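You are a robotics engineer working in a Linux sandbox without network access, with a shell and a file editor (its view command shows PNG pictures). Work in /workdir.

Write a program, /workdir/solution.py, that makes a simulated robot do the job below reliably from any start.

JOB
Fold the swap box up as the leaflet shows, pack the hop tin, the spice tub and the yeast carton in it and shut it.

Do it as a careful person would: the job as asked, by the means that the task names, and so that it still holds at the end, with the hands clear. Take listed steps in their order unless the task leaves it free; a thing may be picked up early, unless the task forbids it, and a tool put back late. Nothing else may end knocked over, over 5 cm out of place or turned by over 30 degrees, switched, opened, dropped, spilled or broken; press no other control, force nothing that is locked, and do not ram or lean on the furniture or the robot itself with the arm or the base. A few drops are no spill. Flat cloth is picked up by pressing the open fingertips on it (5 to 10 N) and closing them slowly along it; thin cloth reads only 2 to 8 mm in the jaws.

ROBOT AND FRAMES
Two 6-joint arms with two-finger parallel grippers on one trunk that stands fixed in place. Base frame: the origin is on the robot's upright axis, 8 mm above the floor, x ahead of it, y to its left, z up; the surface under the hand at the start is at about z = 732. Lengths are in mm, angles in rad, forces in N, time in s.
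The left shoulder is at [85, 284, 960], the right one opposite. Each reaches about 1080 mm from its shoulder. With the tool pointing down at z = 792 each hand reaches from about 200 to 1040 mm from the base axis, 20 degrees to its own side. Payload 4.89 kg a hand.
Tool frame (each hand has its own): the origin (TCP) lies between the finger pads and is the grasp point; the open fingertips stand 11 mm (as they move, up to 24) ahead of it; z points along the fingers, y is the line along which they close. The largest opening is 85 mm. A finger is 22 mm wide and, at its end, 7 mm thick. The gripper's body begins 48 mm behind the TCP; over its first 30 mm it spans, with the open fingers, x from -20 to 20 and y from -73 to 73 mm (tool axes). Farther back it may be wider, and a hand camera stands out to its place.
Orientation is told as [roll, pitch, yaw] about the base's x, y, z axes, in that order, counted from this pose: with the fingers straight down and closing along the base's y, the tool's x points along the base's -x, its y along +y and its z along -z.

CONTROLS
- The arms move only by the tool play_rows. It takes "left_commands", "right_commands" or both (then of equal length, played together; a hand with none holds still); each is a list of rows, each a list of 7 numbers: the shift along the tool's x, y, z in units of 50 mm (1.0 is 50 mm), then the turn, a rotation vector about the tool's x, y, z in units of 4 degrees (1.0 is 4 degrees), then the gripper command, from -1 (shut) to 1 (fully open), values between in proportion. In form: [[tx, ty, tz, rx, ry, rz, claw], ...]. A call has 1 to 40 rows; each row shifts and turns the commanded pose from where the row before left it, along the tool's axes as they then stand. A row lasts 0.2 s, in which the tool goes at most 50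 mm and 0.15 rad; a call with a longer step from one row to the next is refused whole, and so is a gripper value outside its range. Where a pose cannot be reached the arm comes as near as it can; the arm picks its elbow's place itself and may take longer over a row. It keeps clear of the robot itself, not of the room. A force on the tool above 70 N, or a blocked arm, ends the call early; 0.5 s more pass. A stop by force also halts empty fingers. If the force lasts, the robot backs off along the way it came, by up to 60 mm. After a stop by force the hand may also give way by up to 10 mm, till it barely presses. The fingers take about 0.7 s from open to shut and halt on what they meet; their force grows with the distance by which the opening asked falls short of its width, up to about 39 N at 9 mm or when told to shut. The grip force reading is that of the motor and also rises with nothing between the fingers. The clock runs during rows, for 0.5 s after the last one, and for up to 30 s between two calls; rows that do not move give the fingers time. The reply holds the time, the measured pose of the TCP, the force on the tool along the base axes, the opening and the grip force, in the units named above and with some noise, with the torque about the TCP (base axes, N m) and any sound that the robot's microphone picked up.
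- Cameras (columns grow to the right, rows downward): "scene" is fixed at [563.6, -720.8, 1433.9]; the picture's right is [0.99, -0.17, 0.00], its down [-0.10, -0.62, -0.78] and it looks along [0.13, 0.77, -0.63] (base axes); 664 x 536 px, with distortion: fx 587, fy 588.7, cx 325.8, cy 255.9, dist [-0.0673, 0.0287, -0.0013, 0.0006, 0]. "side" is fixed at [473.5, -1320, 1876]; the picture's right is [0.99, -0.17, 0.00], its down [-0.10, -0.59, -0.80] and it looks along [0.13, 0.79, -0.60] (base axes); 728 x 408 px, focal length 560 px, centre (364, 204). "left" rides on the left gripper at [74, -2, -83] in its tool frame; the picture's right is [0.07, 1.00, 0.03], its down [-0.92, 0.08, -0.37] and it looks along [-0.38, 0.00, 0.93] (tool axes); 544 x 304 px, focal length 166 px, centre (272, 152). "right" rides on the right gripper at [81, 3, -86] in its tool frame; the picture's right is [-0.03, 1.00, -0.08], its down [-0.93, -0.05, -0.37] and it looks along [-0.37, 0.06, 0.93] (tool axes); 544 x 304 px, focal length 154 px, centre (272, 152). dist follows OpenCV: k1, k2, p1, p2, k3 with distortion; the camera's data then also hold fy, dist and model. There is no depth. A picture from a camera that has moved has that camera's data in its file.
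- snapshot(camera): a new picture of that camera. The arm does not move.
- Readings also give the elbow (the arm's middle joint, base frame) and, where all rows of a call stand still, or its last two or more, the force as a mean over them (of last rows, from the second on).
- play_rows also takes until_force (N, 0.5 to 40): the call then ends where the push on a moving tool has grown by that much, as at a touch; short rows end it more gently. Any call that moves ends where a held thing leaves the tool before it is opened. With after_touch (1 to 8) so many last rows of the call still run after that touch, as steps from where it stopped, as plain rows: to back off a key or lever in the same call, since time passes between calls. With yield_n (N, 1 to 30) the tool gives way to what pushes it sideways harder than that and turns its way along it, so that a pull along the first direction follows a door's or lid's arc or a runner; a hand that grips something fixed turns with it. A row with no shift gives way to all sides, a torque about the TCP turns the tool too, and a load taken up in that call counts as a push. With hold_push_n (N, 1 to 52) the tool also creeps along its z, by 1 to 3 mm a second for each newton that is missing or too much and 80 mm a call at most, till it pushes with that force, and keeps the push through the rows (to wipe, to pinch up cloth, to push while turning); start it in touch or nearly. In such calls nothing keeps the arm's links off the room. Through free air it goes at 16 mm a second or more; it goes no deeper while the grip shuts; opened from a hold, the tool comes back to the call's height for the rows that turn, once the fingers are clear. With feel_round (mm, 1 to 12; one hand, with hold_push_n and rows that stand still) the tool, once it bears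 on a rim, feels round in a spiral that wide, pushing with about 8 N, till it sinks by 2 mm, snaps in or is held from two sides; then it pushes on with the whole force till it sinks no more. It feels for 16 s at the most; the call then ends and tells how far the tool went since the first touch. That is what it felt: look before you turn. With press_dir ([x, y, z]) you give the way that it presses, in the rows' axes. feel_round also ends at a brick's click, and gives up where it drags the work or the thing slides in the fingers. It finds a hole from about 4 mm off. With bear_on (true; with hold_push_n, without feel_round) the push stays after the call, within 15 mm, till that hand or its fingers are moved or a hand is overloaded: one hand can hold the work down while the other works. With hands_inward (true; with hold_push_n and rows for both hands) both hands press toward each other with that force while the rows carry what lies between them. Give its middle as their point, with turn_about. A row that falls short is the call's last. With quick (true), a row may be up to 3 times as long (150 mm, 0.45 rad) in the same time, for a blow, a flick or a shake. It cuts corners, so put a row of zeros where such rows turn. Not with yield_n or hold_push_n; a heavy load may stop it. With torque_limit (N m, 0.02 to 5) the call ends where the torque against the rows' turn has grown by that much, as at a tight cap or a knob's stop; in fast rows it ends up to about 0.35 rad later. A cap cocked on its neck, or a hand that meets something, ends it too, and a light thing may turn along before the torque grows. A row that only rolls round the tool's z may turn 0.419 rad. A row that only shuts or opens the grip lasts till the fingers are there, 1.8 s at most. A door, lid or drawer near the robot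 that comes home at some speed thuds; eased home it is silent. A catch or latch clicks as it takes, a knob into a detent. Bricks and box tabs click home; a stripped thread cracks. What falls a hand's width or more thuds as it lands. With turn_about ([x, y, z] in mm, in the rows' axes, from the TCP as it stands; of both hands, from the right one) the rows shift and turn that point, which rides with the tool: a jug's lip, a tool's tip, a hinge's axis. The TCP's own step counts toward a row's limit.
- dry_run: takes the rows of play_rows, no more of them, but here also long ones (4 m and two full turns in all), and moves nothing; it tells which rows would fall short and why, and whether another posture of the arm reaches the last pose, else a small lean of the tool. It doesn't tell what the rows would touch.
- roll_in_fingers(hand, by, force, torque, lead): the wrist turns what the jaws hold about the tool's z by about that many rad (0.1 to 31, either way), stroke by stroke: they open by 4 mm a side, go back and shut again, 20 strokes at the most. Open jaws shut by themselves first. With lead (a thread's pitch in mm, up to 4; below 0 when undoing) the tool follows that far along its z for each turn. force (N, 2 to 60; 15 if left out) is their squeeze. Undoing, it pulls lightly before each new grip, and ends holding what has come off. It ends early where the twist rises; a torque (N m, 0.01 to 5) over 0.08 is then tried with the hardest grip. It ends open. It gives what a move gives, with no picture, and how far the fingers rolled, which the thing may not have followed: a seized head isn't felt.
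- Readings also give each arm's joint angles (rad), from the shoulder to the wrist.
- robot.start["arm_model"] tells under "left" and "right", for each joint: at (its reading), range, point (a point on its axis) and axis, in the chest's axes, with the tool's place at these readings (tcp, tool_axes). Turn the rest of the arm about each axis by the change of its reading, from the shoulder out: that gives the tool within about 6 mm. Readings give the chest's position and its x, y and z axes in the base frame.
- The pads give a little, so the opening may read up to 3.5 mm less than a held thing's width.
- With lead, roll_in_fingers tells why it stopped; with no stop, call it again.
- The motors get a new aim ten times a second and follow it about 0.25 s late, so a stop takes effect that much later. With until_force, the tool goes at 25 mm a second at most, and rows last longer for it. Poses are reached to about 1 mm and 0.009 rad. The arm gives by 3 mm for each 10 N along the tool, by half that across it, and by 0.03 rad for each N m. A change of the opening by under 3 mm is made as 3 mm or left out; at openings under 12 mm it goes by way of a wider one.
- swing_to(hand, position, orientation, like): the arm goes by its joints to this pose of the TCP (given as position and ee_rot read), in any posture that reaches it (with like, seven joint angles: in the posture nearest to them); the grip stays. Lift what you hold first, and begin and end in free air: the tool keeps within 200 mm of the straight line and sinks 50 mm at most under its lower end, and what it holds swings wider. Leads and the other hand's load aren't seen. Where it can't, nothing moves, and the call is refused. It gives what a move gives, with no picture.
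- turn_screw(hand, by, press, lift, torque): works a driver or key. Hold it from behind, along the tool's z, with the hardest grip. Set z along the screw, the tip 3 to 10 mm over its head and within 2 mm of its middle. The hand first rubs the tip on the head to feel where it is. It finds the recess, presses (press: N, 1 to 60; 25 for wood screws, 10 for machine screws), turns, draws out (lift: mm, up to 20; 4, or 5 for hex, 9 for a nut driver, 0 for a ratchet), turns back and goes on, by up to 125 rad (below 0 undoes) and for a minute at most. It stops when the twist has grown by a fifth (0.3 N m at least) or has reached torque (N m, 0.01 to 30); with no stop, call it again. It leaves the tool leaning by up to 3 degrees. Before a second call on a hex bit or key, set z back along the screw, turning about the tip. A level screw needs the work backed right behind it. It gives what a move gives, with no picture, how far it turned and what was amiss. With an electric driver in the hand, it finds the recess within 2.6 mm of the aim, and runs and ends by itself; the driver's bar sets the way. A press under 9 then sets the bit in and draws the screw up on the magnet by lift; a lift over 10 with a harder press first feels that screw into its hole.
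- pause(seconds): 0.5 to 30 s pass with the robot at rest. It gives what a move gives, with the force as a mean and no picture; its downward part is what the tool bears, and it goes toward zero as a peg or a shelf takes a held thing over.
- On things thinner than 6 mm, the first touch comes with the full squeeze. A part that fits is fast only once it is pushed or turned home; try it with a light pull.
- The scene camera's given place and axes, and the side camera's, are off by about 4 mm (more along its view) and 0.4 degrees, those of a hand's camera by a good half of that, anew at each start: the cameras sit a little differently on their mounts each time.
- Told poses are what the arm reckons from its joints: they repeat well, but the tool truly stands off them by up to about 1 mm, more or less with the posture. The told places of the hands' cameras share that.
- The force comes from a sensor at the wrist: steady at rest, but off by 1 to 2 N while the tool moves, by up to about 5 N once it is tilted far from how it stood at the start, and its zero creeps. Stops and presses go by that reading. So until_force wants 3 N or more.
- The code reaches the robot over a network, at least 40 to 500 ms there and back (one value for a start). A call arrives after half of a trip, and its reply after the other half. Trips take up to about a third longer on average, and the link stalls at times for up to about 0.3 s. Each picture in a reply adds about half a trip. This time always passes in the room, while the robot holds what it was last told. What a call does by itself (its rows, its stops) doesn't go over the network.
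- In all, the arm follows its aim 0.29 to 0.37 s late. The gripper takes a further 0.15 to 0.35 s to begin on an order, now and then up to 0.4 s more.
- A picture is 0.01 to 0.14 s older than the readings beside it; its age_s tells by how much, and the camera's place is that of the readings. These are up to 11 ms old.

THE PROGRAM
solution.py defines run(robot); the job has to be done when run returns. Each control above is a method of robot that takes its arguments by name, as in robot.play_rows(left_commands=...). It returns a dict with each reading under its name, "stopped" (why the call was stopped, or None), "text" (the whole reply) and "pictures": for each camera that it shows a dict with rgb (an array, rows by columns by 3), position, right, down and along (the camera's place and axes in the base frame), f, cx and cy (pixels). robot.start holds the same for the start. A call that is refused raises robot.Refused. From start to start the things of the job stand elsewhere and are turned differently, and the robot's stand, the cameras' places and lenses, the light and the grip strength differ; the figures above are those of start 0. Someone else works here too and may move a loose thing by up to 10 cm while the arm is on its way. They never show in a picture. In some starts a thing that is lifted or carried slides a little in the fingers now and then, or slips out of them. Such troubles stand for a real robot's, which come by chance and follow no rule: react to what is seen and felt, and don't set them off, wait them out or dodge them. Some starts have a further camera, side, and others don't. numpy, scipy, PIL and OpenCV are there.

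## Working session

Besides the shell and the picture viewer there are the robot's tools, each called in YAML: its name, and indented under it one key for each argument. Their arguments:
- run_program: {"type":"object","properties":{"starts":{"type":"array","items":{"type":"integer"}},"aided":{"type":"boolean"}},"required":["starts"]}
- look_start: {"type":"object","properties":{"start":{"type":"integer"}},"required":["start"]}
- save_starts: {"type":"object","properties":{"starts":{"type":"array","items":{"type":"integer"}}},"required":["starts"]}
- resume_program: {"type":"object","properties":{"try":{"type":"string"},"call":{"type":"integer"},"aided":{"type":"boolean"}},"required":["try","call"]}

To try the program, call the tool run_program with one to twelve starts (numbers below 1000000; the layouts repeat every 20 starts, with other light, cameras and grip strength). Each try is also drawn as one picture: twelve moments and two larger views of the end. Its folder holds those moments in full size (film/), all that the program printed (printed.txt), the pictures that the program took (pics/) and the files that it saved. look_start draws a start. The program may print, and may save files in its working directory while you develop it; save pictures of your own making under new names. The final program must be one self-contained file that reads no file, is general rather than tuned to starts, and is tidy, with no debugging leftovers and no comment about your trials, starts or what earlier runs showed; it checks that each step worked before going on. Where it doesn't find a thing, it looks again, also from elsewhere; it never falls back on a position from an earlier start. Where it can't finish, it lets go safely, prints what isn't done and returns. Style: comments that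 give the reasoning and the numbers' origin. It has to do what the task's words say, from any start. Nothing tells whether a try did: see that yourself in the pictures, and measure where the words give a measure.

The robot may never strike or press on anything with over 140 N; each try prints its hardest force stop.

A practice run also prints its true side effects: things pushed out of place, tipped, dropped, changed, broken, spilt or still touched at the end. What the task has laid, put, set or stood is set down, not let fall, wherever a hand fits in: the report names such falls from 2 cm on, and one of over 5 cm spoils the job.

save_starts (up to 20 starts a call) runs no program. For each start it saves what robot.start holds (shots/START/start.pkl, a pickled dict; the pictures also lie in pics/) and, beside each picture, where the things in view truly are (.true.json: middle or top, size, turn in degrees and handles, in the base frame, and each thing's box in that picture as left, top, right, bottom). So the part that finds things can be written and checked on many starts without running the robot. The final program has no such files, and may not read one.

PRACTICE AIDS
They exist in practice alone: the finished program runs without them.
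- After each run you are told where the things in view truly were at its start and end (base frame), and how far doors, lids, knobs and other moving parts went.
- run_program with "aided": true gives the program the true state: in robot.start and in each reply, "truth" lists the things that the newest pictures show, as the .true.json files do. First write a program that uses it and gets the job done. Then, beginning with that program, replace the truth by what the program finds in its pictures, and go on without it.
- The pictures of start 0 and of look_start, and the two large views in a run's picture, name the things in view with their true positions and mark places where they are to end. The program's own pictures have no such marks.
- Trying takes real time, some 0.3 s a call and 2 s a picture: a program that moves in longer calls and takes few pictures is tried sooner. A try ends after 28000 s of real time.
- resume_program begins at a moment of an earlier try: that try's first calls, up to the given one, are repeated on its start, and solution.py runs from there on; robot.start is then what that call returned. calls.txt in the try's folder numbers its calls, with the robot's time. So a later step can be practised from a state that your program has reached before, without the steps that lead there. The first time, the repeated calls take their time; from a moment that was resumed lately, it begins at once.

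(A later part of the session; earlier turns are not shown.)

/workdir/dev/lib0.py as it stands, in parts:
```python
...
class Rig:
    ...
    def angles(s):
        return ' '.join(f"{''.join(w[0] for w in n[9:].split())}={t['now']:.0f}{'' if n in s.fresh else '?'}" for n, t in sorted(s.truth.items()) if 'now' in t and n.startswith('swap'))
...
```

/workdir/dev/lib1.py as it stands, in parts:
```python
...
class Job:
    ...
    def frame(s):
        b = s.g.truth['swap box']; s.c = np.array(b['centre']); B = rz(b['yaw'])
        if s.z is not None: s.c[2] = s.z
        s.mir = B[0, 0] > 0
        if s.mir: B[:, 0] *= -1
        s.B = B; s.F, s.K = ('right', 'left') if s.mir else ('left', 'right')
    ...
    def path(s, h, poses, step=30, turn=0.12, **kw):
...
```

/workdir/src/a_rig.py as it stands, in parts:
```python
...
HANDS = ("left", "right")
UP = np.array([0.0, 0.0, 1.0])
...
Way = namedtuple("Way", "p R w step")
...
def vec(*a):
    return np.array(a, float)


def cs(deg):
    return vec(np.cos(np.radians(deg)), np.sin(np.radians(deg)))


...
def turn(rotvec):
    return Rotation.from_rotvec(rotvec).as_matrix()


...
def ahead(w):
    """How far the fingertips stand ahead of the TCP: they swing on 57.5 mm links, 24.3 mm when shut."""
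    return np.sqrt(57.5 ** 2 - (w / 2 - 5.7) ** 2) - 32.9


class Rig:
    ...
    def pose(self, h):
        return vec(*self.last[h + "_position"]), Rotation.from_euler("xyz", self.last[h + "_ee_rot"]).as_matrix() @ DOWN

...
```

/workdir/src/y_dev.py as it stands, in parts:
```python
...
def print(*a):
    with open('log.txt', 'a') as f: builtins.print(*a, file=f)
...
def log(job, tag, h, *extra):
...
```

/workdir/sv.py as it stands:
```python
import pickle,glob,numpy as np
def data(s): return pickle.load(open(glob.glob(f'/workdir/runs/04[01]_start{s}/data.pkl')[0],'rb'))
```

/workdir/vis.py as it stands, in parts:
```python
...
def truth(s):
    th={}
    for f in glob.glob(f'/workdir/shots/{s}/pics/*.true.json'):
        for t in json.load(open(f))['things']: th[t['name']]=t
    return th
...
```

```bash
cd /workdir && mkdir -p tmp && python3 -c "
import sv,numpy as np,cv2
from PIL import Image
rows=[]
for s in (40,41,42,43,44):
    d=sv.data(s)
    rows.append(np.hstack([cv2.resize(e['pic']['rgb'],(480,268),interpolation=cv2.INTER_AREA) for e in d if e['tag'] in ('A','B') and e['cam']!='scene']))
Image.fromarray(np.vstack(rows)).save('tmp/a.png')
"
```

```text
(no output)
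```

View /workdir/tmp/a.png

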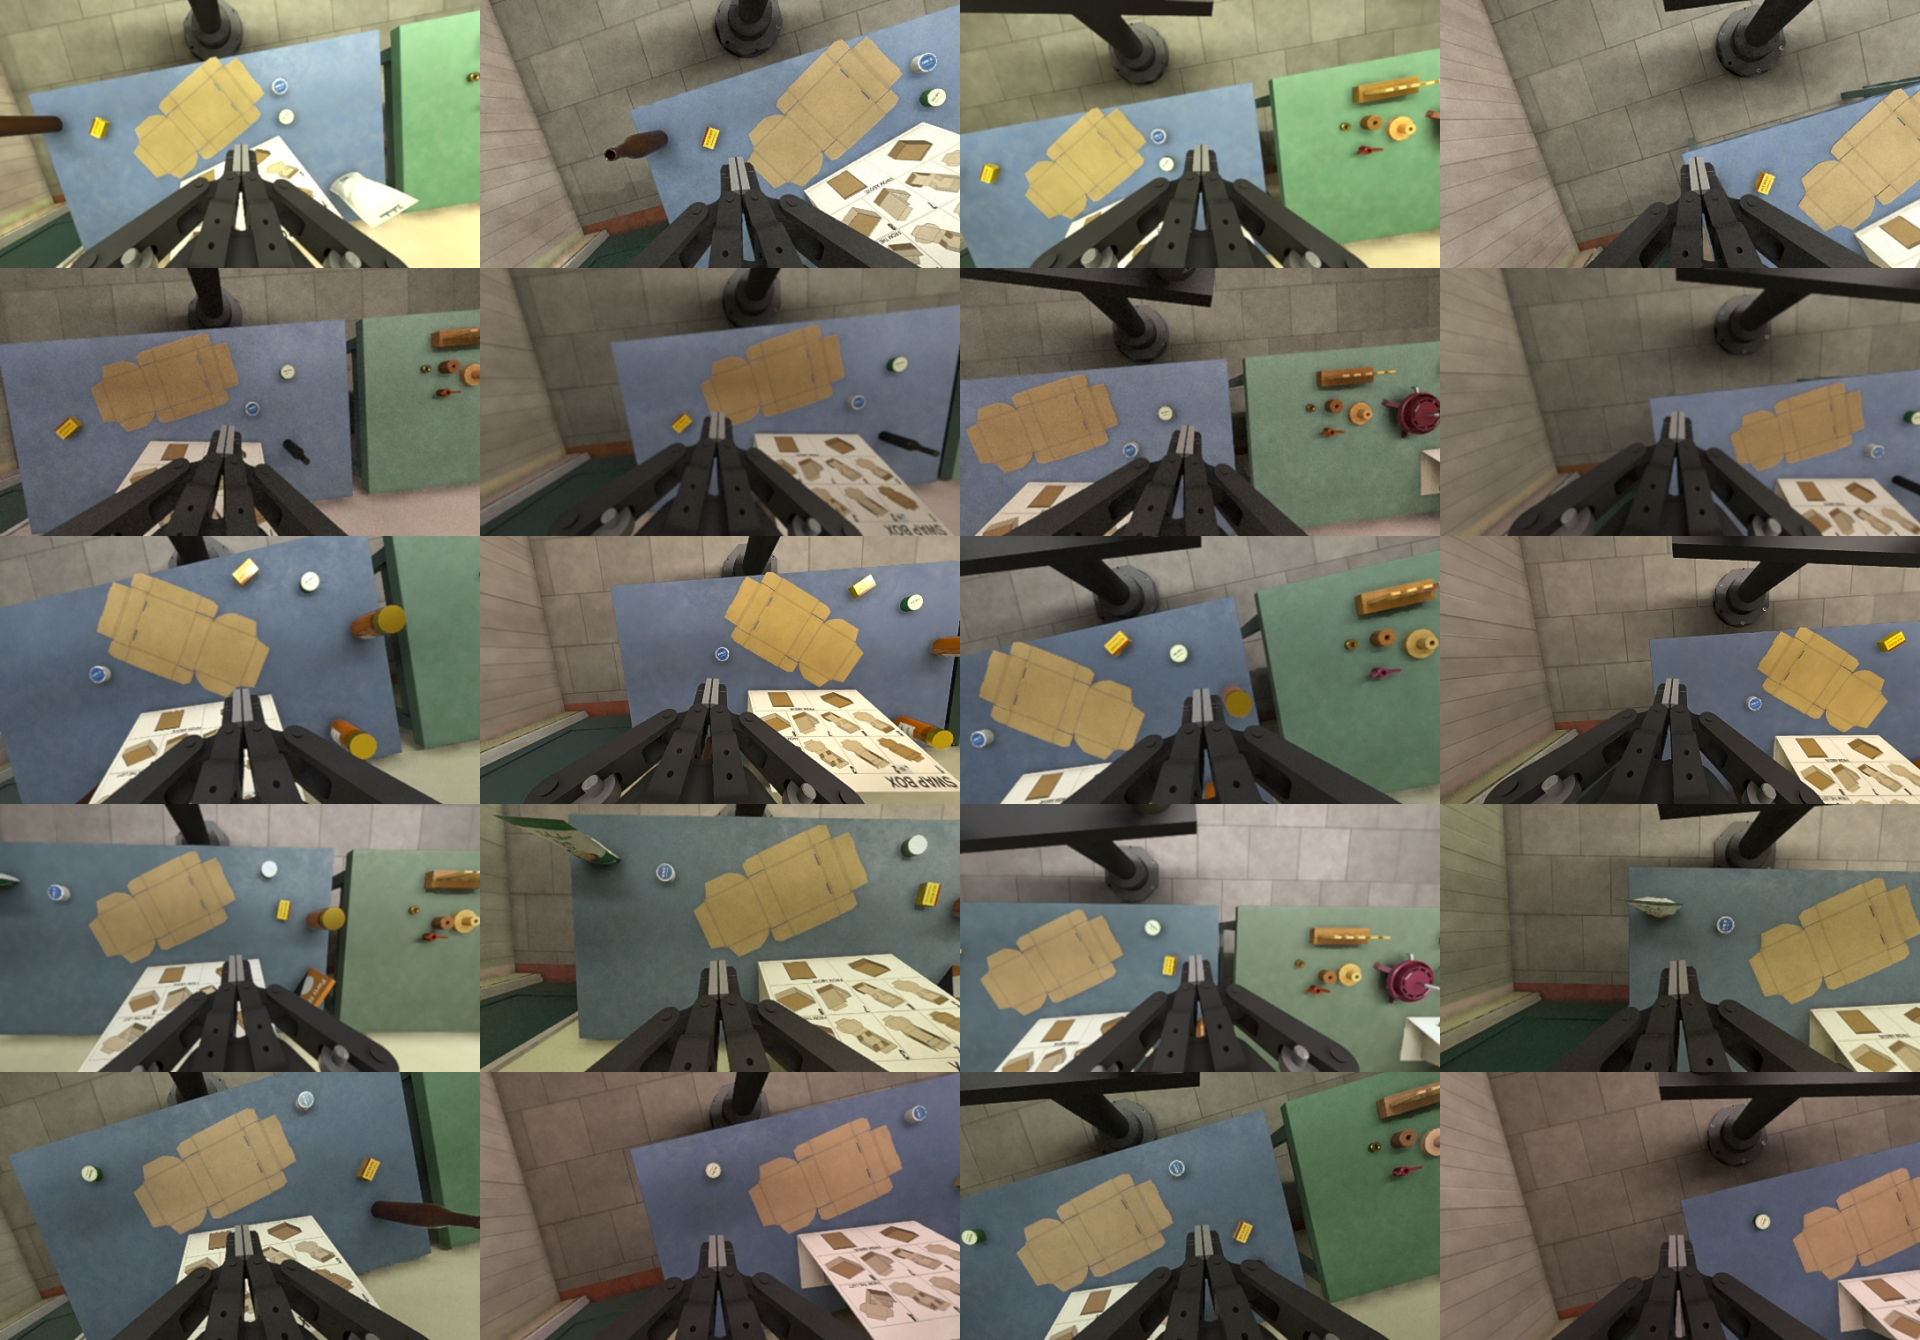

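```bash
cd /workdir && python3 -c "
import sv,numpy as np,cv2
from PIL import Image
rows=[]
for s in (40,41,44):
    d=sv.data(s)
    c=[e['pic']['rgb'] for e in d if e['tag'][0]=='C']
    rows.append(np.hstack([c[0],c[3],c[4]]))
    c=[e['pic']['rgb'] for e in d if e['tag'][0] in 'HL']
    rows.append(np.hstack([c[0],c[3],c[5]]))
Image.fromarray(np.vstack(rows)).save('tmp/a.png')
"
```

```text
(no output)
```

View /workdir/tmp/a.png

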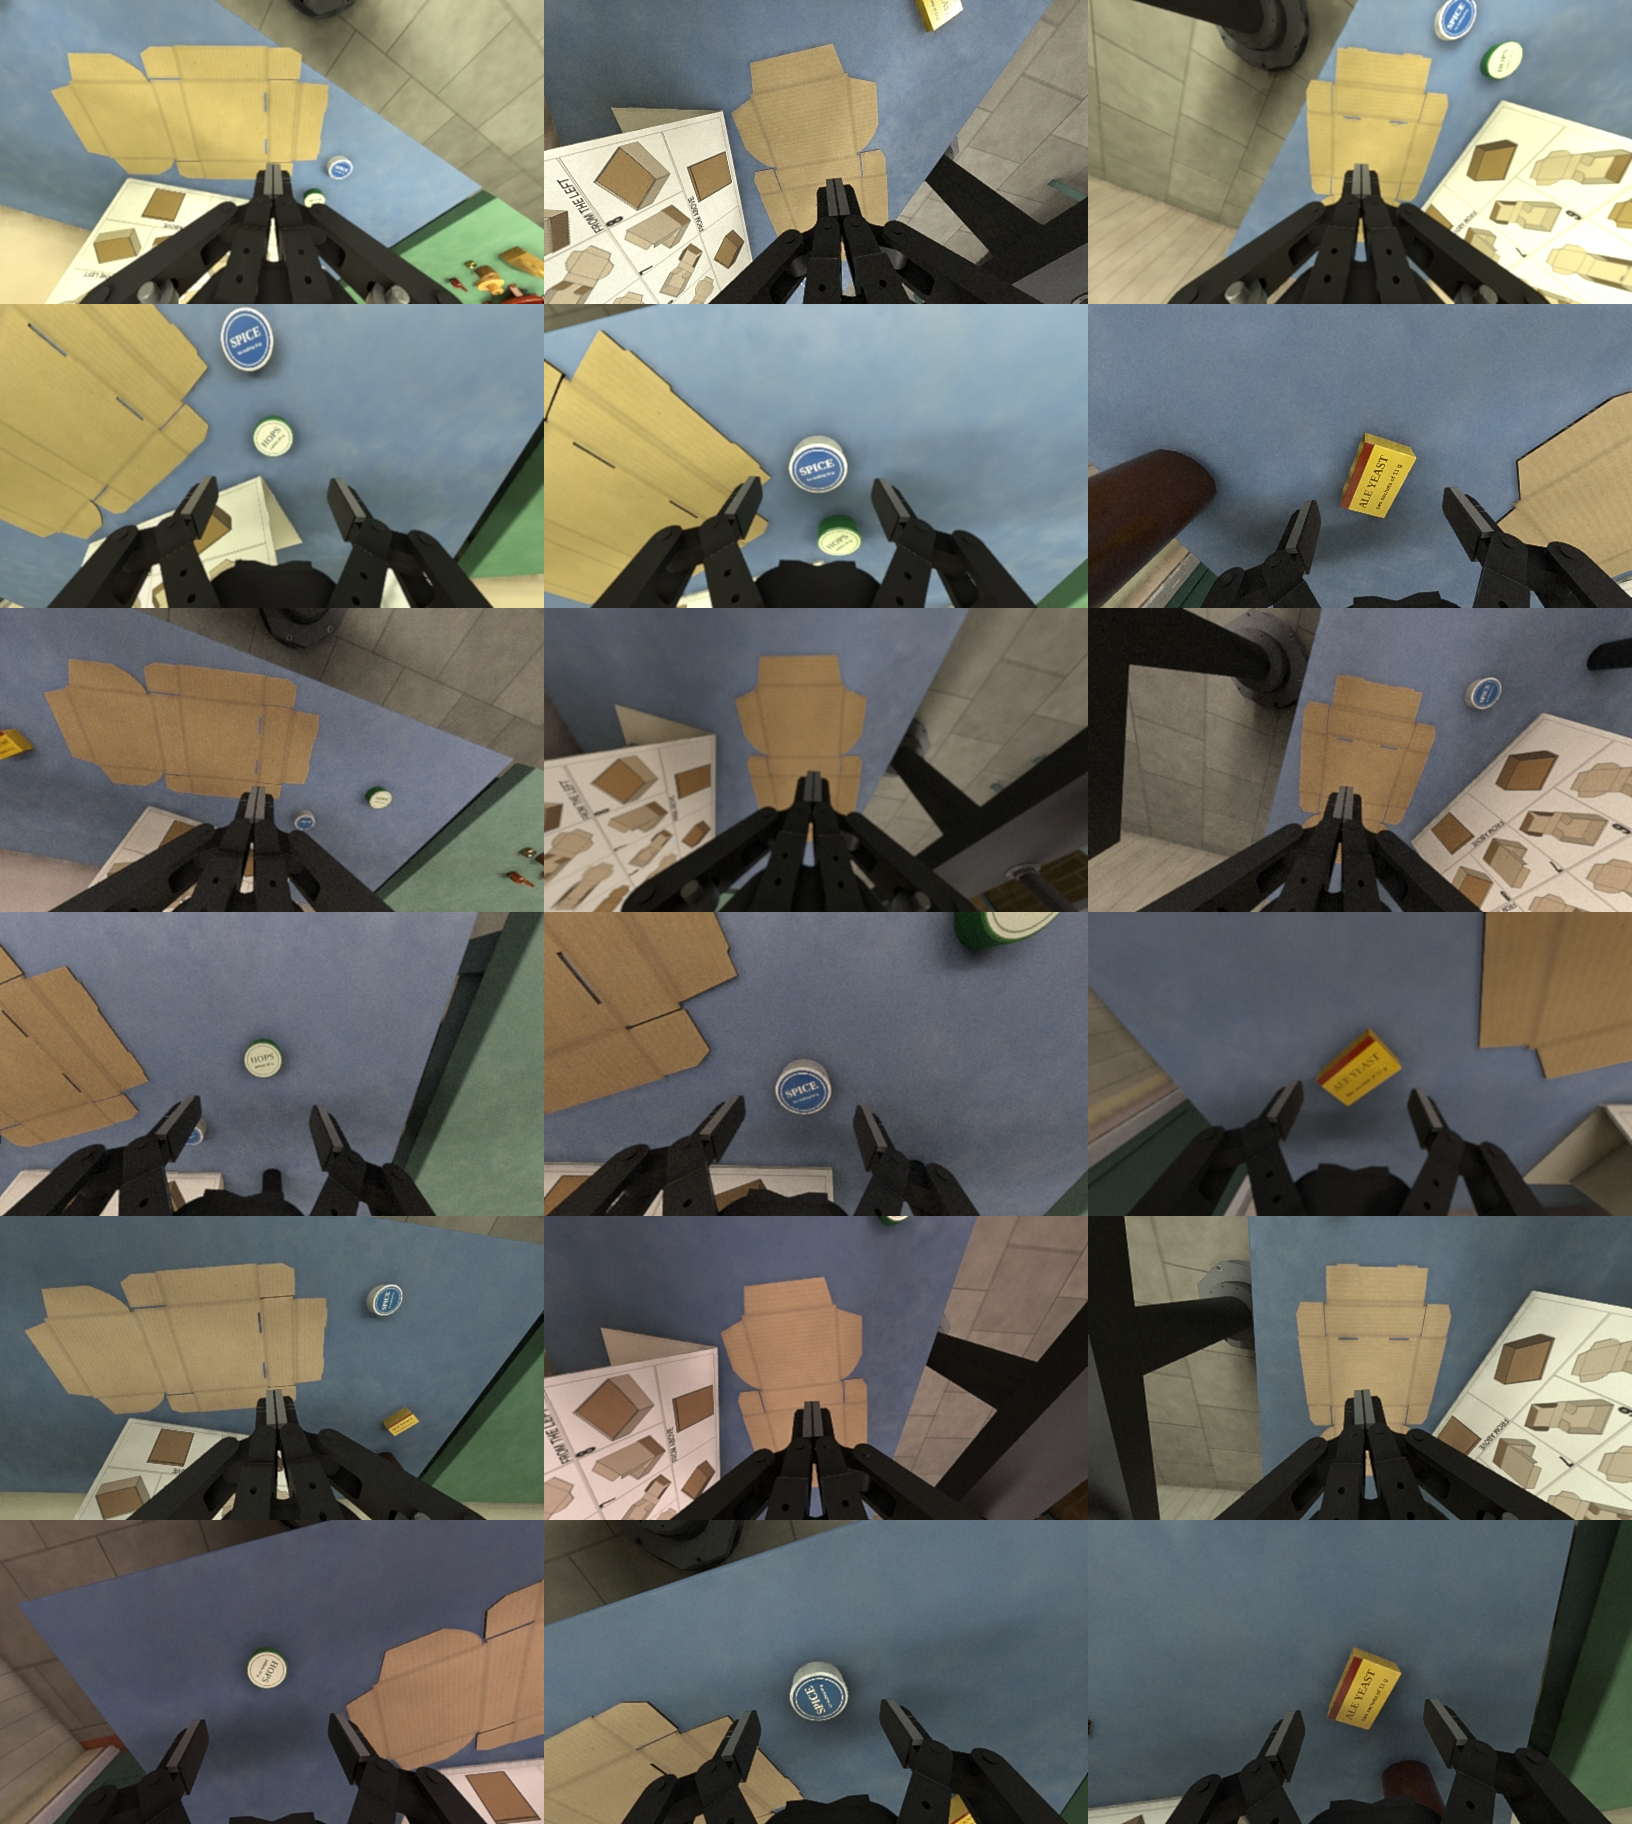

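```bash
cd /workdir
mkdir -p new t && python3 -c "
import sv,vis,numpy as np,collections
names=collections.defaultdict(list)
for s in range(60):
    T=vis.truth(s) if s<40 else sv.data(s)[-1]['truth']
    for n,t in T.items():
        if not n.startswith('swap'): names[n].append((s,t.get('size'),t.get('tilt')))
for n,v in names.items(): print(n,len(v),np.min([x[1] for x in v if x[1]],0),np.max([x[1] for x in v if x[1]],0),set(x[2] for x in v))
for s in (0,1,2):
  for k in (0,20,40):
    T=vis.truth(s+k) if k<40 else sv.data(s+k)[0]['truth']
    print(s+k,[(n,t['centre'][:2]) for n,t in sorted(T.items()) if not n.startswith('swap')])
"

```

```text
hop tin 60 [48. 48. 21.] [56. 56. 24.] {0}
spice tub 60 [45. 45. 20.] [52. 52. 24.] {0}
yeast carton 60 [63. 40. 19.] [71. 45. 22.] {0}
leaflet 21 [420. 193. 265.] [420. 193. 265.] {0}
screen cleaner 7 [ 44.  44. 140.] [ 44.  44. 140.] {0}
marmalade jar 8 [ 72.  68. 108.] [ 72.  68. 108.] {0}
disc case 8 [ 14. 140. 125.] [ 14. 140. 125.] {0}
winter ale bottle 16 [ 64.  62. 232.] [ 64.  62. 232.] {0}
empty beer bottle 6 [ 64.  64. 230.] [ 64.  64. 230.] {0}
bag of trail mix 4 [135.  54. 190.] [135.  54. 190.] {0}
book 1 [ 30. 160. 212.] [ 30. 160. 212.] {0}
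0 [('hop tin', [678.0, 395.0]), ('leaflet', [931.0, 231.0]), ('spice tub', [574.0, 366.0]), ('yeast carton', [729.0, -290.0])]
20 [('hop tin', [678.0, 395.0]), ('spice tub', [574.0, 366.0]), ('yeast carton', [729.0, -290.0])]
40 [('empty beer bottle', [718.0, -464.0]), ('hop tin', [678.0, 395.0]), ('leaflet', [931.0, 231.0]), ('spice tub', [574.0, 366.0]), ('yeast carton', [729.0, -290.0])]
1 [('hop tin', [570.0, 422.0]), ('screen cleaner', [850.0, 462.0]), ('spice tub', [719.0, 303.0]), ('yeast carton', [848.0, -360.0])]
21 [('hop tin', [570.0, 422.0]), ('spice tub', [719.0, 303.0]), ('yeast carton', [848.0, -360.0])]
41 [('hop tin', [570.0, 422.0]), ('leaflet', [961.0, 146.0]), ('spice tub', [719.0, 303.0]), ('yeast carton', [848.0, -360.0])]
2 [('hop tin', [474.0, 451.0]), ('marmalade jar', [621.0, 601.0]), ('spice tub', [681.0, -218.0]), ('yeast carton', [425.0, 267.0])]
22 [('hop tin', [473.0, 452.0]), ('marmalade jar', [621.0, 602.0]), ('spice tub', [681.0, -217.0]), ('yeast carton', [425.0, 267.0])]
42 [('hop tin', [473.0, 452.0]), ('leaflet', [905.0, 105.0]), ('marmalade jar', [621.0, 602.0]), ('spice tub', [681.0, -217.0]), ('yeast carton', [425.0, 267.0])]
```

```bash
cd /workdir && python3 -c "
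import sv,numpy as np,cv2
from PIL import Image
ims=[]
for s in range(45,60):
    d=sv.data(s)
    ims+= [cv2.resize(e['pic']['rgb'],(384,215),interpolation=cv2.INTER_AREA) for e in d if e['tag'] in ('A',) and e['cam']!='scene'][::-1]
ims+=[ims[0]*0]*2
Image.fromarray(np.vstack([np.hstack(ims[i:i+4]) for i in range(0,32,4)])).save('tmp/a.png')
"
```

```text
(no output)
```

View /workdir/tmp/a.png

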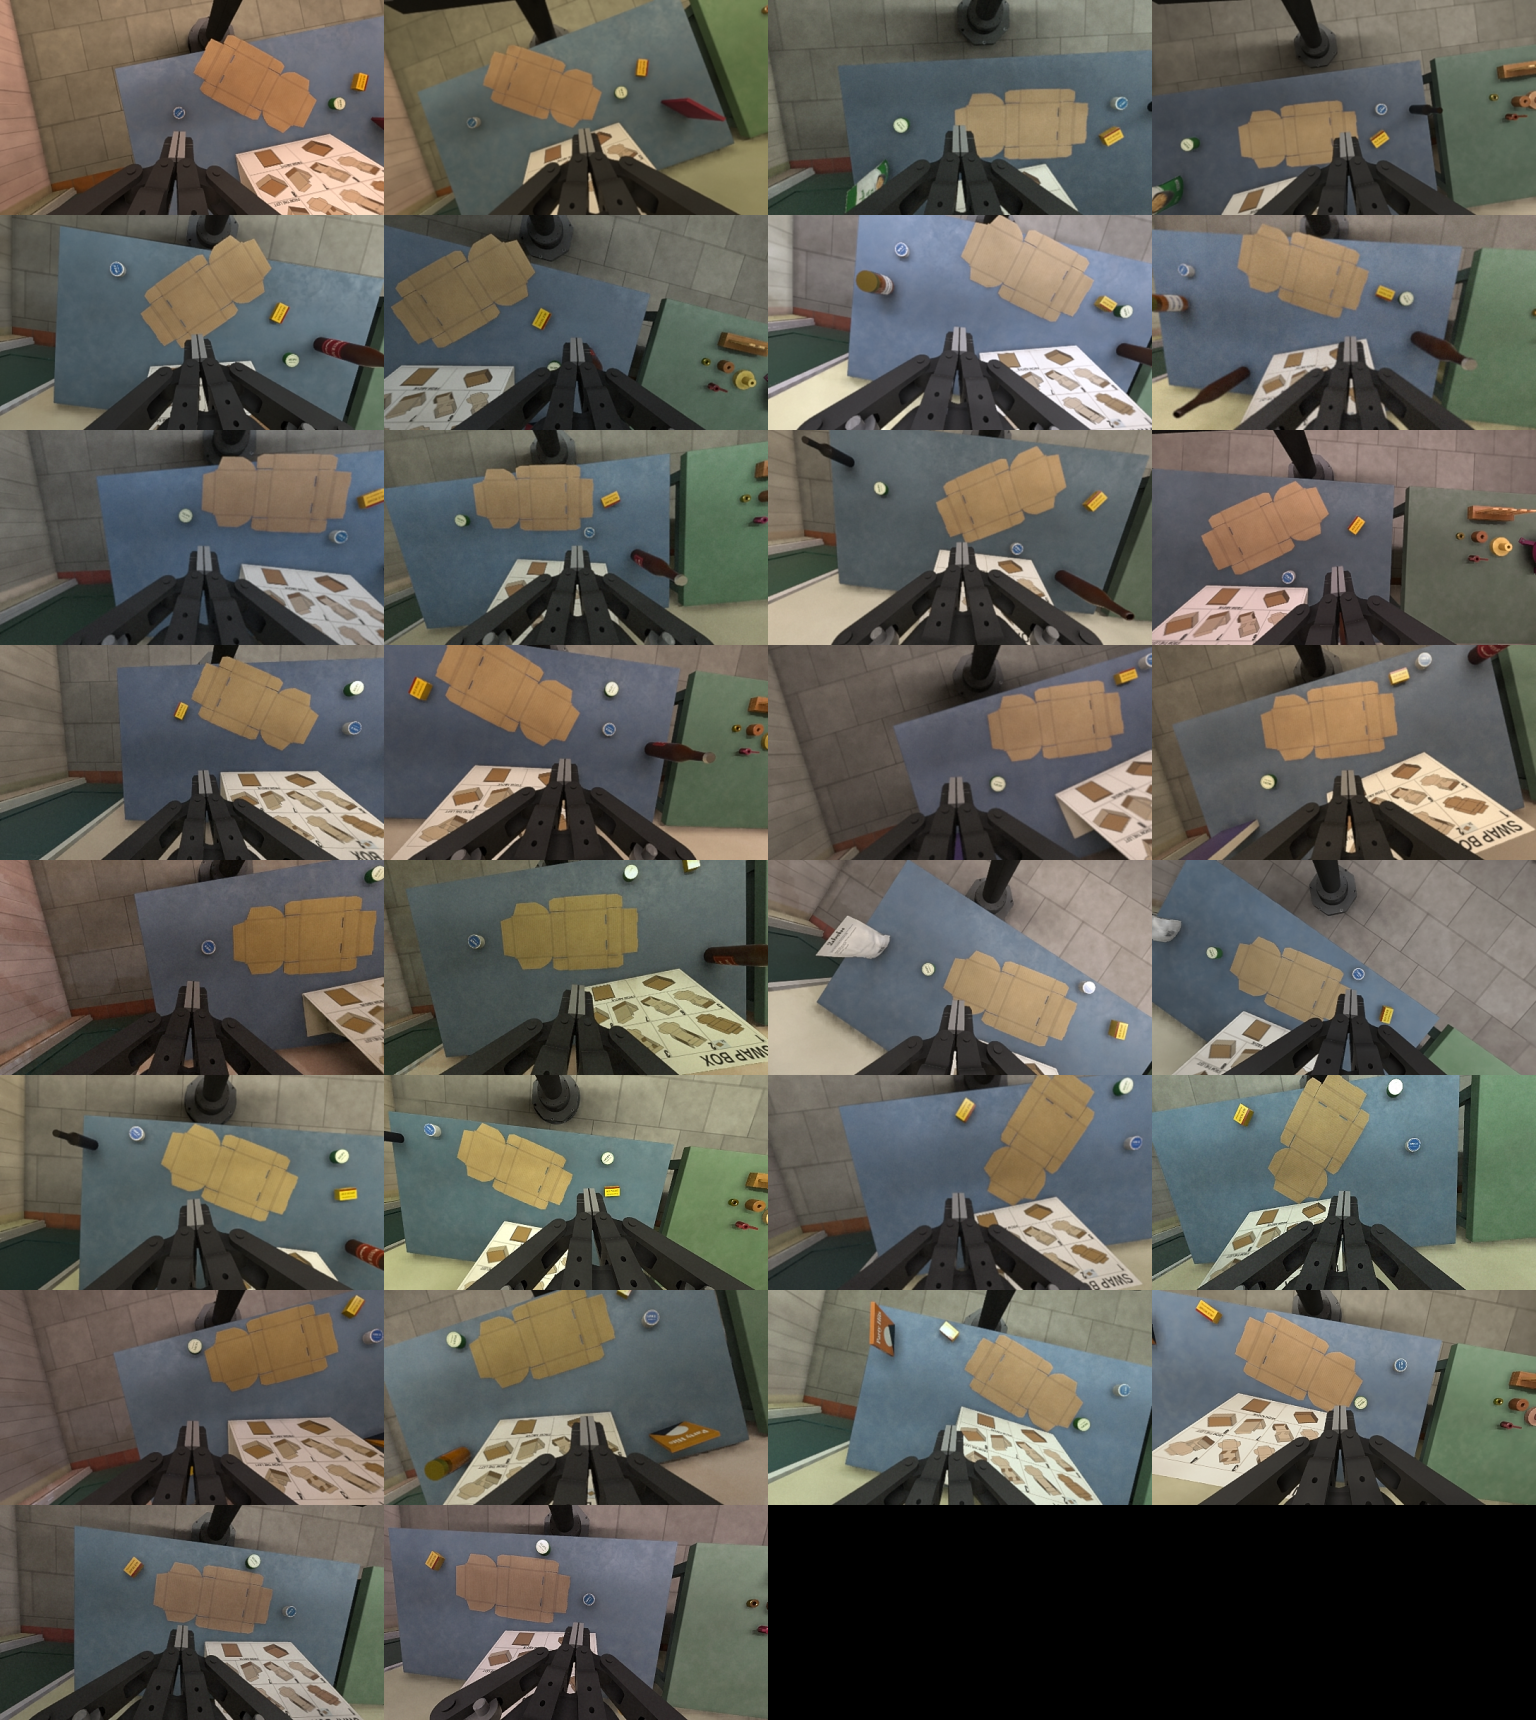

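```bash
cd /workdir && cp src/a_rig.py new/a_rig.py && cat > new/b_box.py <<'E'


# ---------------------------------------------------------------- the box

# The die cut in mm, in the box's frame with the blank flat. A panel hangs on its parent by a crease
# through `hinge`; `out` points from the crease into the panel. Folding angles are in degrees.
Panel = namedtuple("Panel", "parent hinge out outline")
HALF_CARD = 1.5


def band(half, y0, y1, far_half=None):
    return [(-half, y0), (half, y0), (far_half or half, y1), (-(far_half or half), y1)]


def die_cut():
    cut = {"floor": Panel(None, (0, 0), (0, 1), band(86.5, -81.5, 81.5)),
           "front wall": Panel("floor", (0, -81.5), (0, -1), band(85, -81.5, -134.5)),
           "wall top": Panel("front wall", (0, -134.5), (0, -1), band(82, -134.5, -141.4)),
           "inner wall": Panel("wall top", (0, -141.4), (0, -1), band(81, -141.4, -191, 79)),
           "back wall": Panel("floor", (0, 81.5), (0, 1), band(85, 81.5, 134.5)),
           "lid": Panel("back wall", (0, 134.5), (0, 1), band(82, 134.5, 287.7)),
           "flap": Panel("lid", (0, 287.7), (0, 1), band(77, 287.7, 333, 65))}
    for side, s in (("near", 1), ("far", -1)):
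        def add(name, parent, hinge, out, outline, sy=1):
            flip = vec(s, sy)
            cut[f"{side} {name}"] = Panel(parent, hinge * flip, out * flip, outline * flip)

        add("tab", "inner wall", (0, -191), (0, -1), [(30, -191), (62, -191), (62, -194), (30, -194)])
        add("side", "floor", (86.5, 0), (1, 0), [(86.5, -78), (139.5, -78), (139.5, 78), (86.5, 78)])
        for end, sy in (("front", -1), ("back", 1)):
            add(f"{end} ear", f"{side} side", (86.5, 78), (0, 1),
                [(88, 78), (138, 78), (138, 119), (127, 138.5), (88, 138.5)], sy)
        add("wing", "lid", (82, 220), (1, 0),
            [(82, 141), (102, 154), (117, 171), (126, 190), (126, 263), (82, 280)])
    return cut


PANELS = die_cut()


def rim_of(outline):
    """Points 4 mm apart round a panel's edge on both faces of the card, and the edge's direction at each."""
    points, along = [], []
    corners = np.array(outline, float)
    for a, b in zip(corners, np.roll(corners, -1, 0)):
        length = np.linalg.norm(b - a)
        for t in np.linspace(0, 1, int(length / 4) + 2):
            points += [(*(a + (b - a) * t), z) for z in (-HALF_CARD, HALF_CARD)]
            along += [(*(b - a) / length, 0)] * 2
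    return np.array(points), np.array(along)


RIMS = {name: rim_of(panel.outline) for name, panel in PANELS.items()}
RIM_OWNER = np.concatenate([[name] * len(points) for name, (points, _) in RIMS.items()])


class Box:
    """Where the box stands and how far it is folded.

    Its frame: origin in the middle of the floor's card, y toward the lid, x toward the robot, z up.
    The box is symmetric, so the frame may be a mirrored one: one set of moves serves either way round.
    """

    def __init__(self, centre, yaw, angles=()):
        self.centre, self.yaw, self.angles = vec(*centre), yaw, dict(angles)
        self.axes = turn(UP * np.radians(yaw))
        self.mirrored = self.axes[0, 0] > 0
        if self.mirrored:
            self.axes[:, 0] *= -1

    def to_base(self, points):
        return self.centre + np.asarray(points, float) @ self.axes.T

    def from_base(self, points):
        return (points - self.centre) @ self.axes

    def folded(self, angles):
        return Box(self.centre, self.yaw, {**self.angles, **angles})

    def rims(self):
        """The edge points of all panels and the edges' directions, in the base frame."""
        place, points, along = {None: (self.axes, self.centre)}, [], []
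        for name, panel in PANELS.items():
            R, t = place[panel.parent]
            if self.angles.get(name):
                hinge = vec(*panel.hinge, 0)
                bend = turn(vec(panel.out[1], -panel.out[0], 0) * np.radians(self.angles[name]))
                R, t = R @ bend, t + R @ (hinge - bend @ hinge)
            place[name] = R, t
            points.append(RIMS[name][0] @ R.T + t)
            along.append(RIMS[name][1] @ R.T)
        return np.concatenate(points), np.concatenate(along)

    def tool(self, lean=0.0, roll=0.0):
        """Tool axes: camera `roll` degrees from the box's x toward its y, wrist leant `lean` toward y."""
        tilt = turn(vec(-np.radians(lean), 0, 0))
        x, z = self.axes @ tilt @ vec(*cs(roll), 0), self.axes @ tilt @ -UP
        return np.array([x, np.cross(z, x), z]).T

    def at(self, tip, lean=0.0, w=0.0, step=30.0, roll=0.0):
        """The waypoint that puts the middle of the fingertips at `tip`."""
        R = self.tool(lean, roll)
        return Way(self.to_base(tip) - R[:, 2] * ahead(w), R, w, step)
E
cat > new/c_see.py <<'E'


# ---------------------------------------------------------------- seeing

CELL = 5.0  # mm, of the top view
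GRID = np.stack(np.meshgrid(np.arange(100, 1300, CELL), np.arange(-950, 950, CELL), indexing="ij"), -1)


def level(xy, z):
    return np.concatenate([xy, np.full(xy.shape[:-1] + (1,), z)], -1)


class Camera:
    """What is learnt about a hand's camera: its error on the mount (mm, rad), and its colours of table and card."""

    def __init__(self):
        self.error, self.table, self.card = np.zeros(6), None, None


class View:
    """One picture."""

    def __init__(self, camera, picture):
        self.camera, self.place = camera, vec(*picture["position"])
        self.axes = np.array([picture["right"], picture["down"], picture["along"]], float).T
        self.f, self.middle = picture["f"], vec(picture["cx"], picture["cy"]) - 0.5
        self.rgb = cv2.GaussianBlur(np.asarray(picture["rgb"], np.float32), (0, 0), 0.6) + 2
        # Ratios of the colours stay the same in light and shade.
        self.hue = np.log(self.rgb[..., :2] / self.rgb[..., 2:])

    def project(self, points):
        """Pixels (column, row); NaN for points behind the camera."""
        q = (points - self.place) @ (self.axes @ turn(self.camera.error[3:])) - self.camera.error[:3]
        return q[..., :2] / np.where(q[..., 2:] > 15, q[..., 2:], np.nan) * self.f + self.middle

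    @staticmethod
    def read(image, pixels, outside=np.nan):
        where = np.nan_to_num(pixels, nan=-9).astype(np.float32)
        values = cv2.remap(image.astype(np.float32), where.reshape(len(where), -1, 2), None, cv2.INTER_LINEAR,
                           borderValue=[outside] * 4)
        return values.reshape(where.shape[:-1] + image.shape[2:])

    def cardness(self):
        """0 where the picture has the table's hue, 1 where it has the card's."""
        span = self.camera.card - self.camera.table
        return (self.hue - self.camera.table) @ span / (span @ span)

    def silhouette(self, box, zoom=1):
        mask = np.zeros(np.multiply(self.rgb.shape[:2], zoom), np.uint8)
        pixels = (self.project(box.rims()[0]) + 0.5) * zoom - 0.5
        for name in PANELS:
            own = pixels[(RIM_OWNER == name) & np.isfinite(pixels[:, 0])]
            if len(own):
                cv2.fillConvexPoly(mask, cv2.convexHull(np.int32(own * 8)), 1, shift=3)
        return mask

    def edges(self, box, reach):
        """Where card meets table within `reach` pixels of the box's outline: rim indices, pixels, normals."""
        points, along = box.rims()
        pixels = self.project(points)
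        normal = (self.project(points + along) - pixels)[:, ::-1] * (1, -1)
        normal /= np.linalg.norm(normal, axis=1, keepdims=True)
        mask = self.silhouette(box, 4)
        inner, outer = (self.read(mask, (pixels + normal * s + 0.5) * 4 - 0.5, 0) > 0.5 for s in (-0.5, 0.5))
        index = np.flatnonzero(inner != outer)
        if not len(index):
            return index, pixels[index], normal[index]
        pixels, normal = pixels[index], (normal * np.where(inner, 1, -1)[:, None])[index]
        offsets = np.arange(-reach - 3, reach + 3.1, 0.5)
        line = pixels[:, None] + normal[:, None] * offsets[:, None]
        # Red beyond the table's own share: zero all over the table, and linear in a blurred edge.
        red = self.read(self.rgb[..., 0] - np.exp(self.camera.table[0]) * self.rgb[..., 2], line)
        card = self.read(self.cardness(), line)
        drop = np.nan_to_num(red[:, 4:-8] - red[:, 8:-4])
        fits = (card[:, :-12] > 0.7) & (card[:, 12:] < 0.25)
        k, rows = np.argmax(drop * fits, 1).clip(1, drop.shape[1] - 2), np.arange(len(index))
        a, b, c = drop[rows, k - 1], drop[rows, k], drop[rows, k + 1]
        good = fits[rows, k] & (b > a) & (b >= c)
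        offset = offsets[k[good] + 6] + 0.25 * (a - c)[good] / (a - 2 * b + c)[good]
        return index[good], pixels[good] + normal[good] * offset[:, None], normal[good]


def find_blank(views, z):
    """The flat blank by its shape, warm on a cool table. Returns it and the correlation."""
    layers = np.array([v.read(v.hue[..., 0] - np.percentile(v.hue[..., 0], 8), v.project(level(GRID, z))) for v in views])
    warmth = (np.nansum(layers, 0) + 0.05) / (np.isfinite(layers).sum(0) + 0.1)
    middle, half, best = vec(0, 70, 0), 62, (-1, None)
    for yaw in range(-180, 180, 3):
        shape = np.zeros((2 * half + 1,) * 2, np.float32)
        offset = turn(UP * np.radians(yaw)) @ middle
        cells = Box(-offset, yaw).rims()[0][:, 1::-1] / CELL + half
        for name in PANELS:
            cv2.fillConvexPoly(shape, cv2.convexHull(np.int32(cells[RIM_OWNER == name] * 8)), 1, shift=3)
        around = cv2.dilate(shape, np.ones((9, 9))) - shape
        score = cv2.filter2D(warmth.astype(np.float32), -1, shape / shape.sum() - around / around.sum())
        if score.max() > best[0]:
            best = score.max(), Box(level(GRID[np.unravel_index(score.argmax(), score.shape)], z) - offset, yaw)
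    return best[::-1]


def learn_colours(views, box):
    """Each camera's hue of the card (inside the blank) and of the table (the cooler half of what lies round it)."""
    for camera in {v.camera for v in views}:
        card, around = [], []
        for v in (v for v in views if v.camera is camera):
            mask = v.silhouette(box)
            card.append(v.hue[ndimage.binary_erosion(mask, iterations=4)])
            around.append(v.hue[ndimage.binary_dilation(mask, iterations=14) & ~ndimage.binary_dilation(mask, iterations=5)])
        around = np.concatenate(around)
        camera.card = np.median(np.concatenate(card), 0)
        camera.table = np.median(around[around[:, 0] < np.percentile(around[:, 0], 65)], 0)


def fit_box(views, box, reaches=(6, 3, 2), loose=(), calibrate=False):
    """Fit the box's place to its outline in the views. Returns it and the number of edge points that agree.

    `loose` maps the panels whose angles are fitted as well to how uncertain these are. `calibrate` also
    fits the table's height and the cameras' errors on their mounts (about 2.3 mm and 0.004 rad).
    """
    loose, cameras = dict(loose), list({v.camera: 0 for v in views}) if calibrate else []
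    spread = np.array([30, 30, 30 if calibrate else 1e-3, 10, *loose.values()] + ([2.3] * 3 + [0.004] * 3) * len(cameras))

    def state(x):
        d = x * spread
        for camera, error in zip(cameras, d[4 + len(loose):].reshape(-1, 6)):
            camera.error = error
        bent = {name: box.angles.get(name, 0) + change for name, change in zip(loose, d[4:])}
        return Box(box.centre + d[:3], box.yaw + d[3], {**box.angles, **bent})

    def misses(x):
        points = state(x).rims()[0]
        return np.nan_to_num(np.concatenate([((v.project(points[index]) - seen) * normal).sum(1)
                                             for v, (index, seen, normal) in zip(views, found)]))

    x = np.zeros(len(spread))
    for reach in reaches:
        guess = state(x)
        found = [v.edges(guess, reach) for v in views]
        for _ in range(4):
            weight = 1 / np.hypot(1, misses(x) / (reach / 4))
            x = optimize.least_squares(lambda y: np.r_[misses(y) * weight, y], x, max_nfev=3, method="lm").x
    return state(x), int((abs(misses(x)) < 1).sum())
E
cat > t/lib.py <<'E'
import sys,glob,time,pickle
sys.path.insert(0,'/workdir')
import numpy as np
np.set_printoptions(precision=1,suppress=True,linewidth=200)
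for f in sorted(glob.glob('/workdir/new/[a-x]_*.py')): exec(compile(open(f).read(),f,'exec'))
import sv
from PIL import Image
def views_of(s):
    cams={h:Camera() for h in HANDS}; out=[]
    for e in sv.data(s):
        if e['cam'] in cams:
            v=View(cams[e['cam']],e['pic']); v.tag=e['tag']; v.hand=e['cam']; v.truth=e['truth']; v.last=e['last']; out.append(v)
    return out,cams
def err(box,T):
    b=T['swap box']; return np.r_[box.centre-b['centre'],(box.yaw-b['yaw']+180)%360-180]
def sheet(ims,cols,name='/workdir/tmp/a.png'):
    ims=[np.uint8(np.clip(i,0,255)) for i in ims]; ims+=[ims[0]*0]*(-len(ims)%cols)
    Image.fromarray(np.vstack([np.hstack(ims[i:i+cols]) for i in range(0,len(ims),cols)])).save(name)
E
cat > t/t1.py <<'E'
exec(open('/workdir/t/lib.py').read())
res={}
for s in range(40,60):
    V,cams=views_of(s); T=V[0].truth; t0=time.time()
    A=[v for v in V if v.tag in 'AB']
    box,sc=find_blank(A[:2],742); t1=time.time(); e0=err(box,T)
    learn_colours(A,box)
    box,n=fit_box(A,box,calibrate=True); e1=err(box,T); t2=time.time()
    box,n2=fit_box([v for v in V if v.tag[0] in 'ABC'],box,(4,2,2),calibrate=True)
    print(s,'%.2f'%sc,e0,e1,n,err(box,T),n2,*[c.error*[1,1,1,57,57,57] for c in cams.values()],'%.1f %.1f %.1f'%(t1-t0,t2-t1,time.time()-t2))
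    res[s]=(box.centre,box.yaw,{h:(c.error,c.table,c.card) for h,c in cams.items()})
pickle.dump(res,open('/workdir/t/cal.pkl','wb'))
E=np.array([c[0] for r in res.values() for c in r[2].values()])*[1,1,1,573,573,573]; print(E.mean(0),E.std(0))
E
python3 t/t1.py
```

```text
40 0.64 [ 1.9  2.4  8.  -1. ] [ 1.2  0.5 -0.6  0.2] 2155 [-0.4  0.1  0.8  0.1] 4240 [ 0.8 -0.9 -6.  -0.  -0.  -0. ] [-2.  -0.7  0.5  0.1 -0.   0.1] 0.6 0.3 0.5
41 0.68 [ 0.9 -0.6  5.  -2. ] [-1.2  0.   4.6 -0.3] 2462 [ 0.1 -0.   0.9 -0.4] 4765 [ 0.6  1.6  1.7 -0.1  0.2 -0. ] [-1.3  2.1  3.3  0.1  0.2 -0. ] 0.6 0.3 0.5
42 0.74 [ 2.2 -0.4  4.   0. ] [ 0.5  0.6  1.3 -0.1] 2296 [-0.2  0.4 -0.1 -0.1] 4383 [-0.8  0.6  1.2 -0.3 -0.2 -0.1] [ 0.3 -1.3 -1.3 -0.1  0.2 -0.3] 0.6 0.3 0.5
43 0.57 [-3.1 -1.6 -9.   1. ] [ 1.9 -0.8  0.9  0.3] 2420 [-0.1  0.7  0.1  0.2] 4612 [ 3.4 -1.4 -2.6  0.2 -0.1 -0.1] [ 0.5 -1.4  2.1 -0.1 -0.1  0.3] 0.6 0.3 0.5
44 0.62 [-2.1  2.4  2.  -1. ] [ 0.6  1.5  0.5 -0.3] 2298 [ 0.4  1.4  1.4 -0.4] 4470 [ 1.4  0.8  0.2 -0.1 -0.1 -0. ] [ 0.2 -0.6 -4.2 -0.3  0.2 -0. ] 0.6 0.3 0.5
45 0.64 [ 4.5 -4.9  6.   1. ] [ 0.4 -1.5  4.   0. ] 2133 [ 0.  -0.3  0.4  0. ] 4058 [ 2.5 -0.5  5.  -0.  -0.1 -0.2] [-0.3  1.   0.7  0.2  0.1 -0.1] 0.6 0.3 0.5
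46 0.50 [-1.7  2.9 -3.   1. ] [-1.7  1.6  2.3 -0.2] 1915 [-0.5  1.   1.9 -0.3] 4101 [1.3 2.2 0.5 0.2 0.1 0.1] [-2.4  1.9 -3.3  0.1 -0.1  0.2] 0.6 0.3 0.5
47 0.59 [ 1.  -1.6 -7.  -1. ] [ 0.3  2.2 -2.4  0.3] 1602 [ 0.2 -0.3 -0.9  0.3] 3334 [-1.7  0.2 -4.5  0.  -0.1  0. ] [-3.4  0.7 -0.2 -0.1  0.3  0.1] 0.6 0.3 0.5
48 0.47 [ 0.1 -1.6 -4.  -1. ] [-0.5 -0.8  1.1  0.1] 1871 [-0.4  0.7 -1.   0. ] 3395 [ 0.  -1.3 -0.7  0.2 -0.   0.1] [ 1.4  1.6  3.   0.  -0.1  0.2] 0.6 0.3 0.5
49 0.56 [ 2.  3. -2.  0.] [ 1.6  1.2  1.  -0.2] 1662 [-0.1  0.2 -1.8 -0.1] 3048 [-1.1  0.6  2.1  0.  -0.2  0.1] [-1.2 -2.7  2.2 -0.   0.2  0.2] 0.6 0.3 0.5
50 0.60 [ 3.1 -6.4  3.   1. ] [ 1.6 -2.2 -0.5  0.3] 2404 [ 0.6 -0.5 -1.1  0.4] 4654 [ 1.8 -0.7  2.2 -0.   0.   0.1] [ 1.2  0.1 -2.3 -0.1  0.2  0.2] 0.6 0.3 0.5
51 0.67 [ 1.2 -2.4 -1.   0. ] [ 0.2 -2.4  1.5  0.3] 2018 [-0.1  0.4 -0.5  0.2] 3989 [ 3.2  1.7  1.5 -0.2  0.2  0.3] [ 1.4 -2.   0.   0.1 -0.1  0.1] 0.6 0.3 0.5
52 0.54 [-0.3  1.6 -8.   1. ] [0.8 1.  1.6 0.3] 2221 [-0.   0.7 -0.9  0.3] 4348 [ 1.2 -0.5  2.2  0.1  0.   0.1] [-0.9  0.3  0.1 -0.1  0.   0.3] 0.6 0.3 0.5
53 0.74 [-2.   1.1  3.   1. ] [-0.9  3.9  5.3 -0.3] 2199 [-0.5  0.3 -0.1 -0.5] 4219 [-2.3 -0.9  5.2 -0.1 -0.1  0.2] [-2.2  1.6  2.1  0.3  0.  -0.1] 0.6 0.3 0.5
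54 0.51 [-0.4 -5.4 -8.   1. ] [ 0.6  0.4  5.  -0.2] 1995 [-0.2  0.6  0.5 -0.2] 4279 [-0.7 -0.6  0.9 -0.   0.2  0.2] [1.4 0.3 4.6 0.2 0.2 0.2] 0.6 0.3 0.5
55 0.71 [ 3.8 -2.6  7.  -1. ] [0.1 1.5 7.  0. ] 2384 [ 0.4  0.1  0.4 -0.1] 4519 [-2.4  0.   6.4  0.   0.3  0.1] [-1.3  3.1  3.3  0.2  0.1 -0.1] 0.6 0.3 0.5
56 0.66 [ 2.4  1.  -2.   0. ] [-0.6  1.8  0.9 -0.5] 1886 [ 0.2  0.3 -1.2 -0.6] 3745 [-2.1  1.1  1.8  0.   0.1  0. ] [-0.9 -0.5 -0.1  0.1 -0.1 -0. ] 0.6 0.3 0.5
57 0.70 [ 1.9 -3.4 -1.  -1. ] [ 1.1  0.6  2.8 -0.5] 2176 [-0.  -0.1 -1.1 -0.5] 4299 [ 0.7 -1.   4.9  0.1  0.2  0.3] [-0.2  1.   1.8  0.1  0.2 -0.2] 0.6 0.3 0.5
58 0.64 [ 1.2 -3.4  3.   1. ] [-0.2 -1.3  3.   0.1] 2304 [-0.1 -1.  -0.2  0.2] 4492 [ 0.1  1.1  4.2  0.  -0.2 -0.1] [ 1.1 -0.7 -0.1  0.   0.1  0.1] 0.6 0.3 0.5
59 0.51 [-0.3 -0.1 -9.   0. ] [1.1 1.7 1.6 0.2] 2612 [0.3 0.  0.4 0.1] 4875 [-0.2  0.5  1.8  0.1 -0.  -0.1] [-2.9 -0.6 -1.6  0.1  0.3 -0.1] 0.6 0.3 0.6
[-0.2  0.1  1.   0.2  0.4  0.4] [1.6 1.2 2.7 1.4 1.5 1.5]
```

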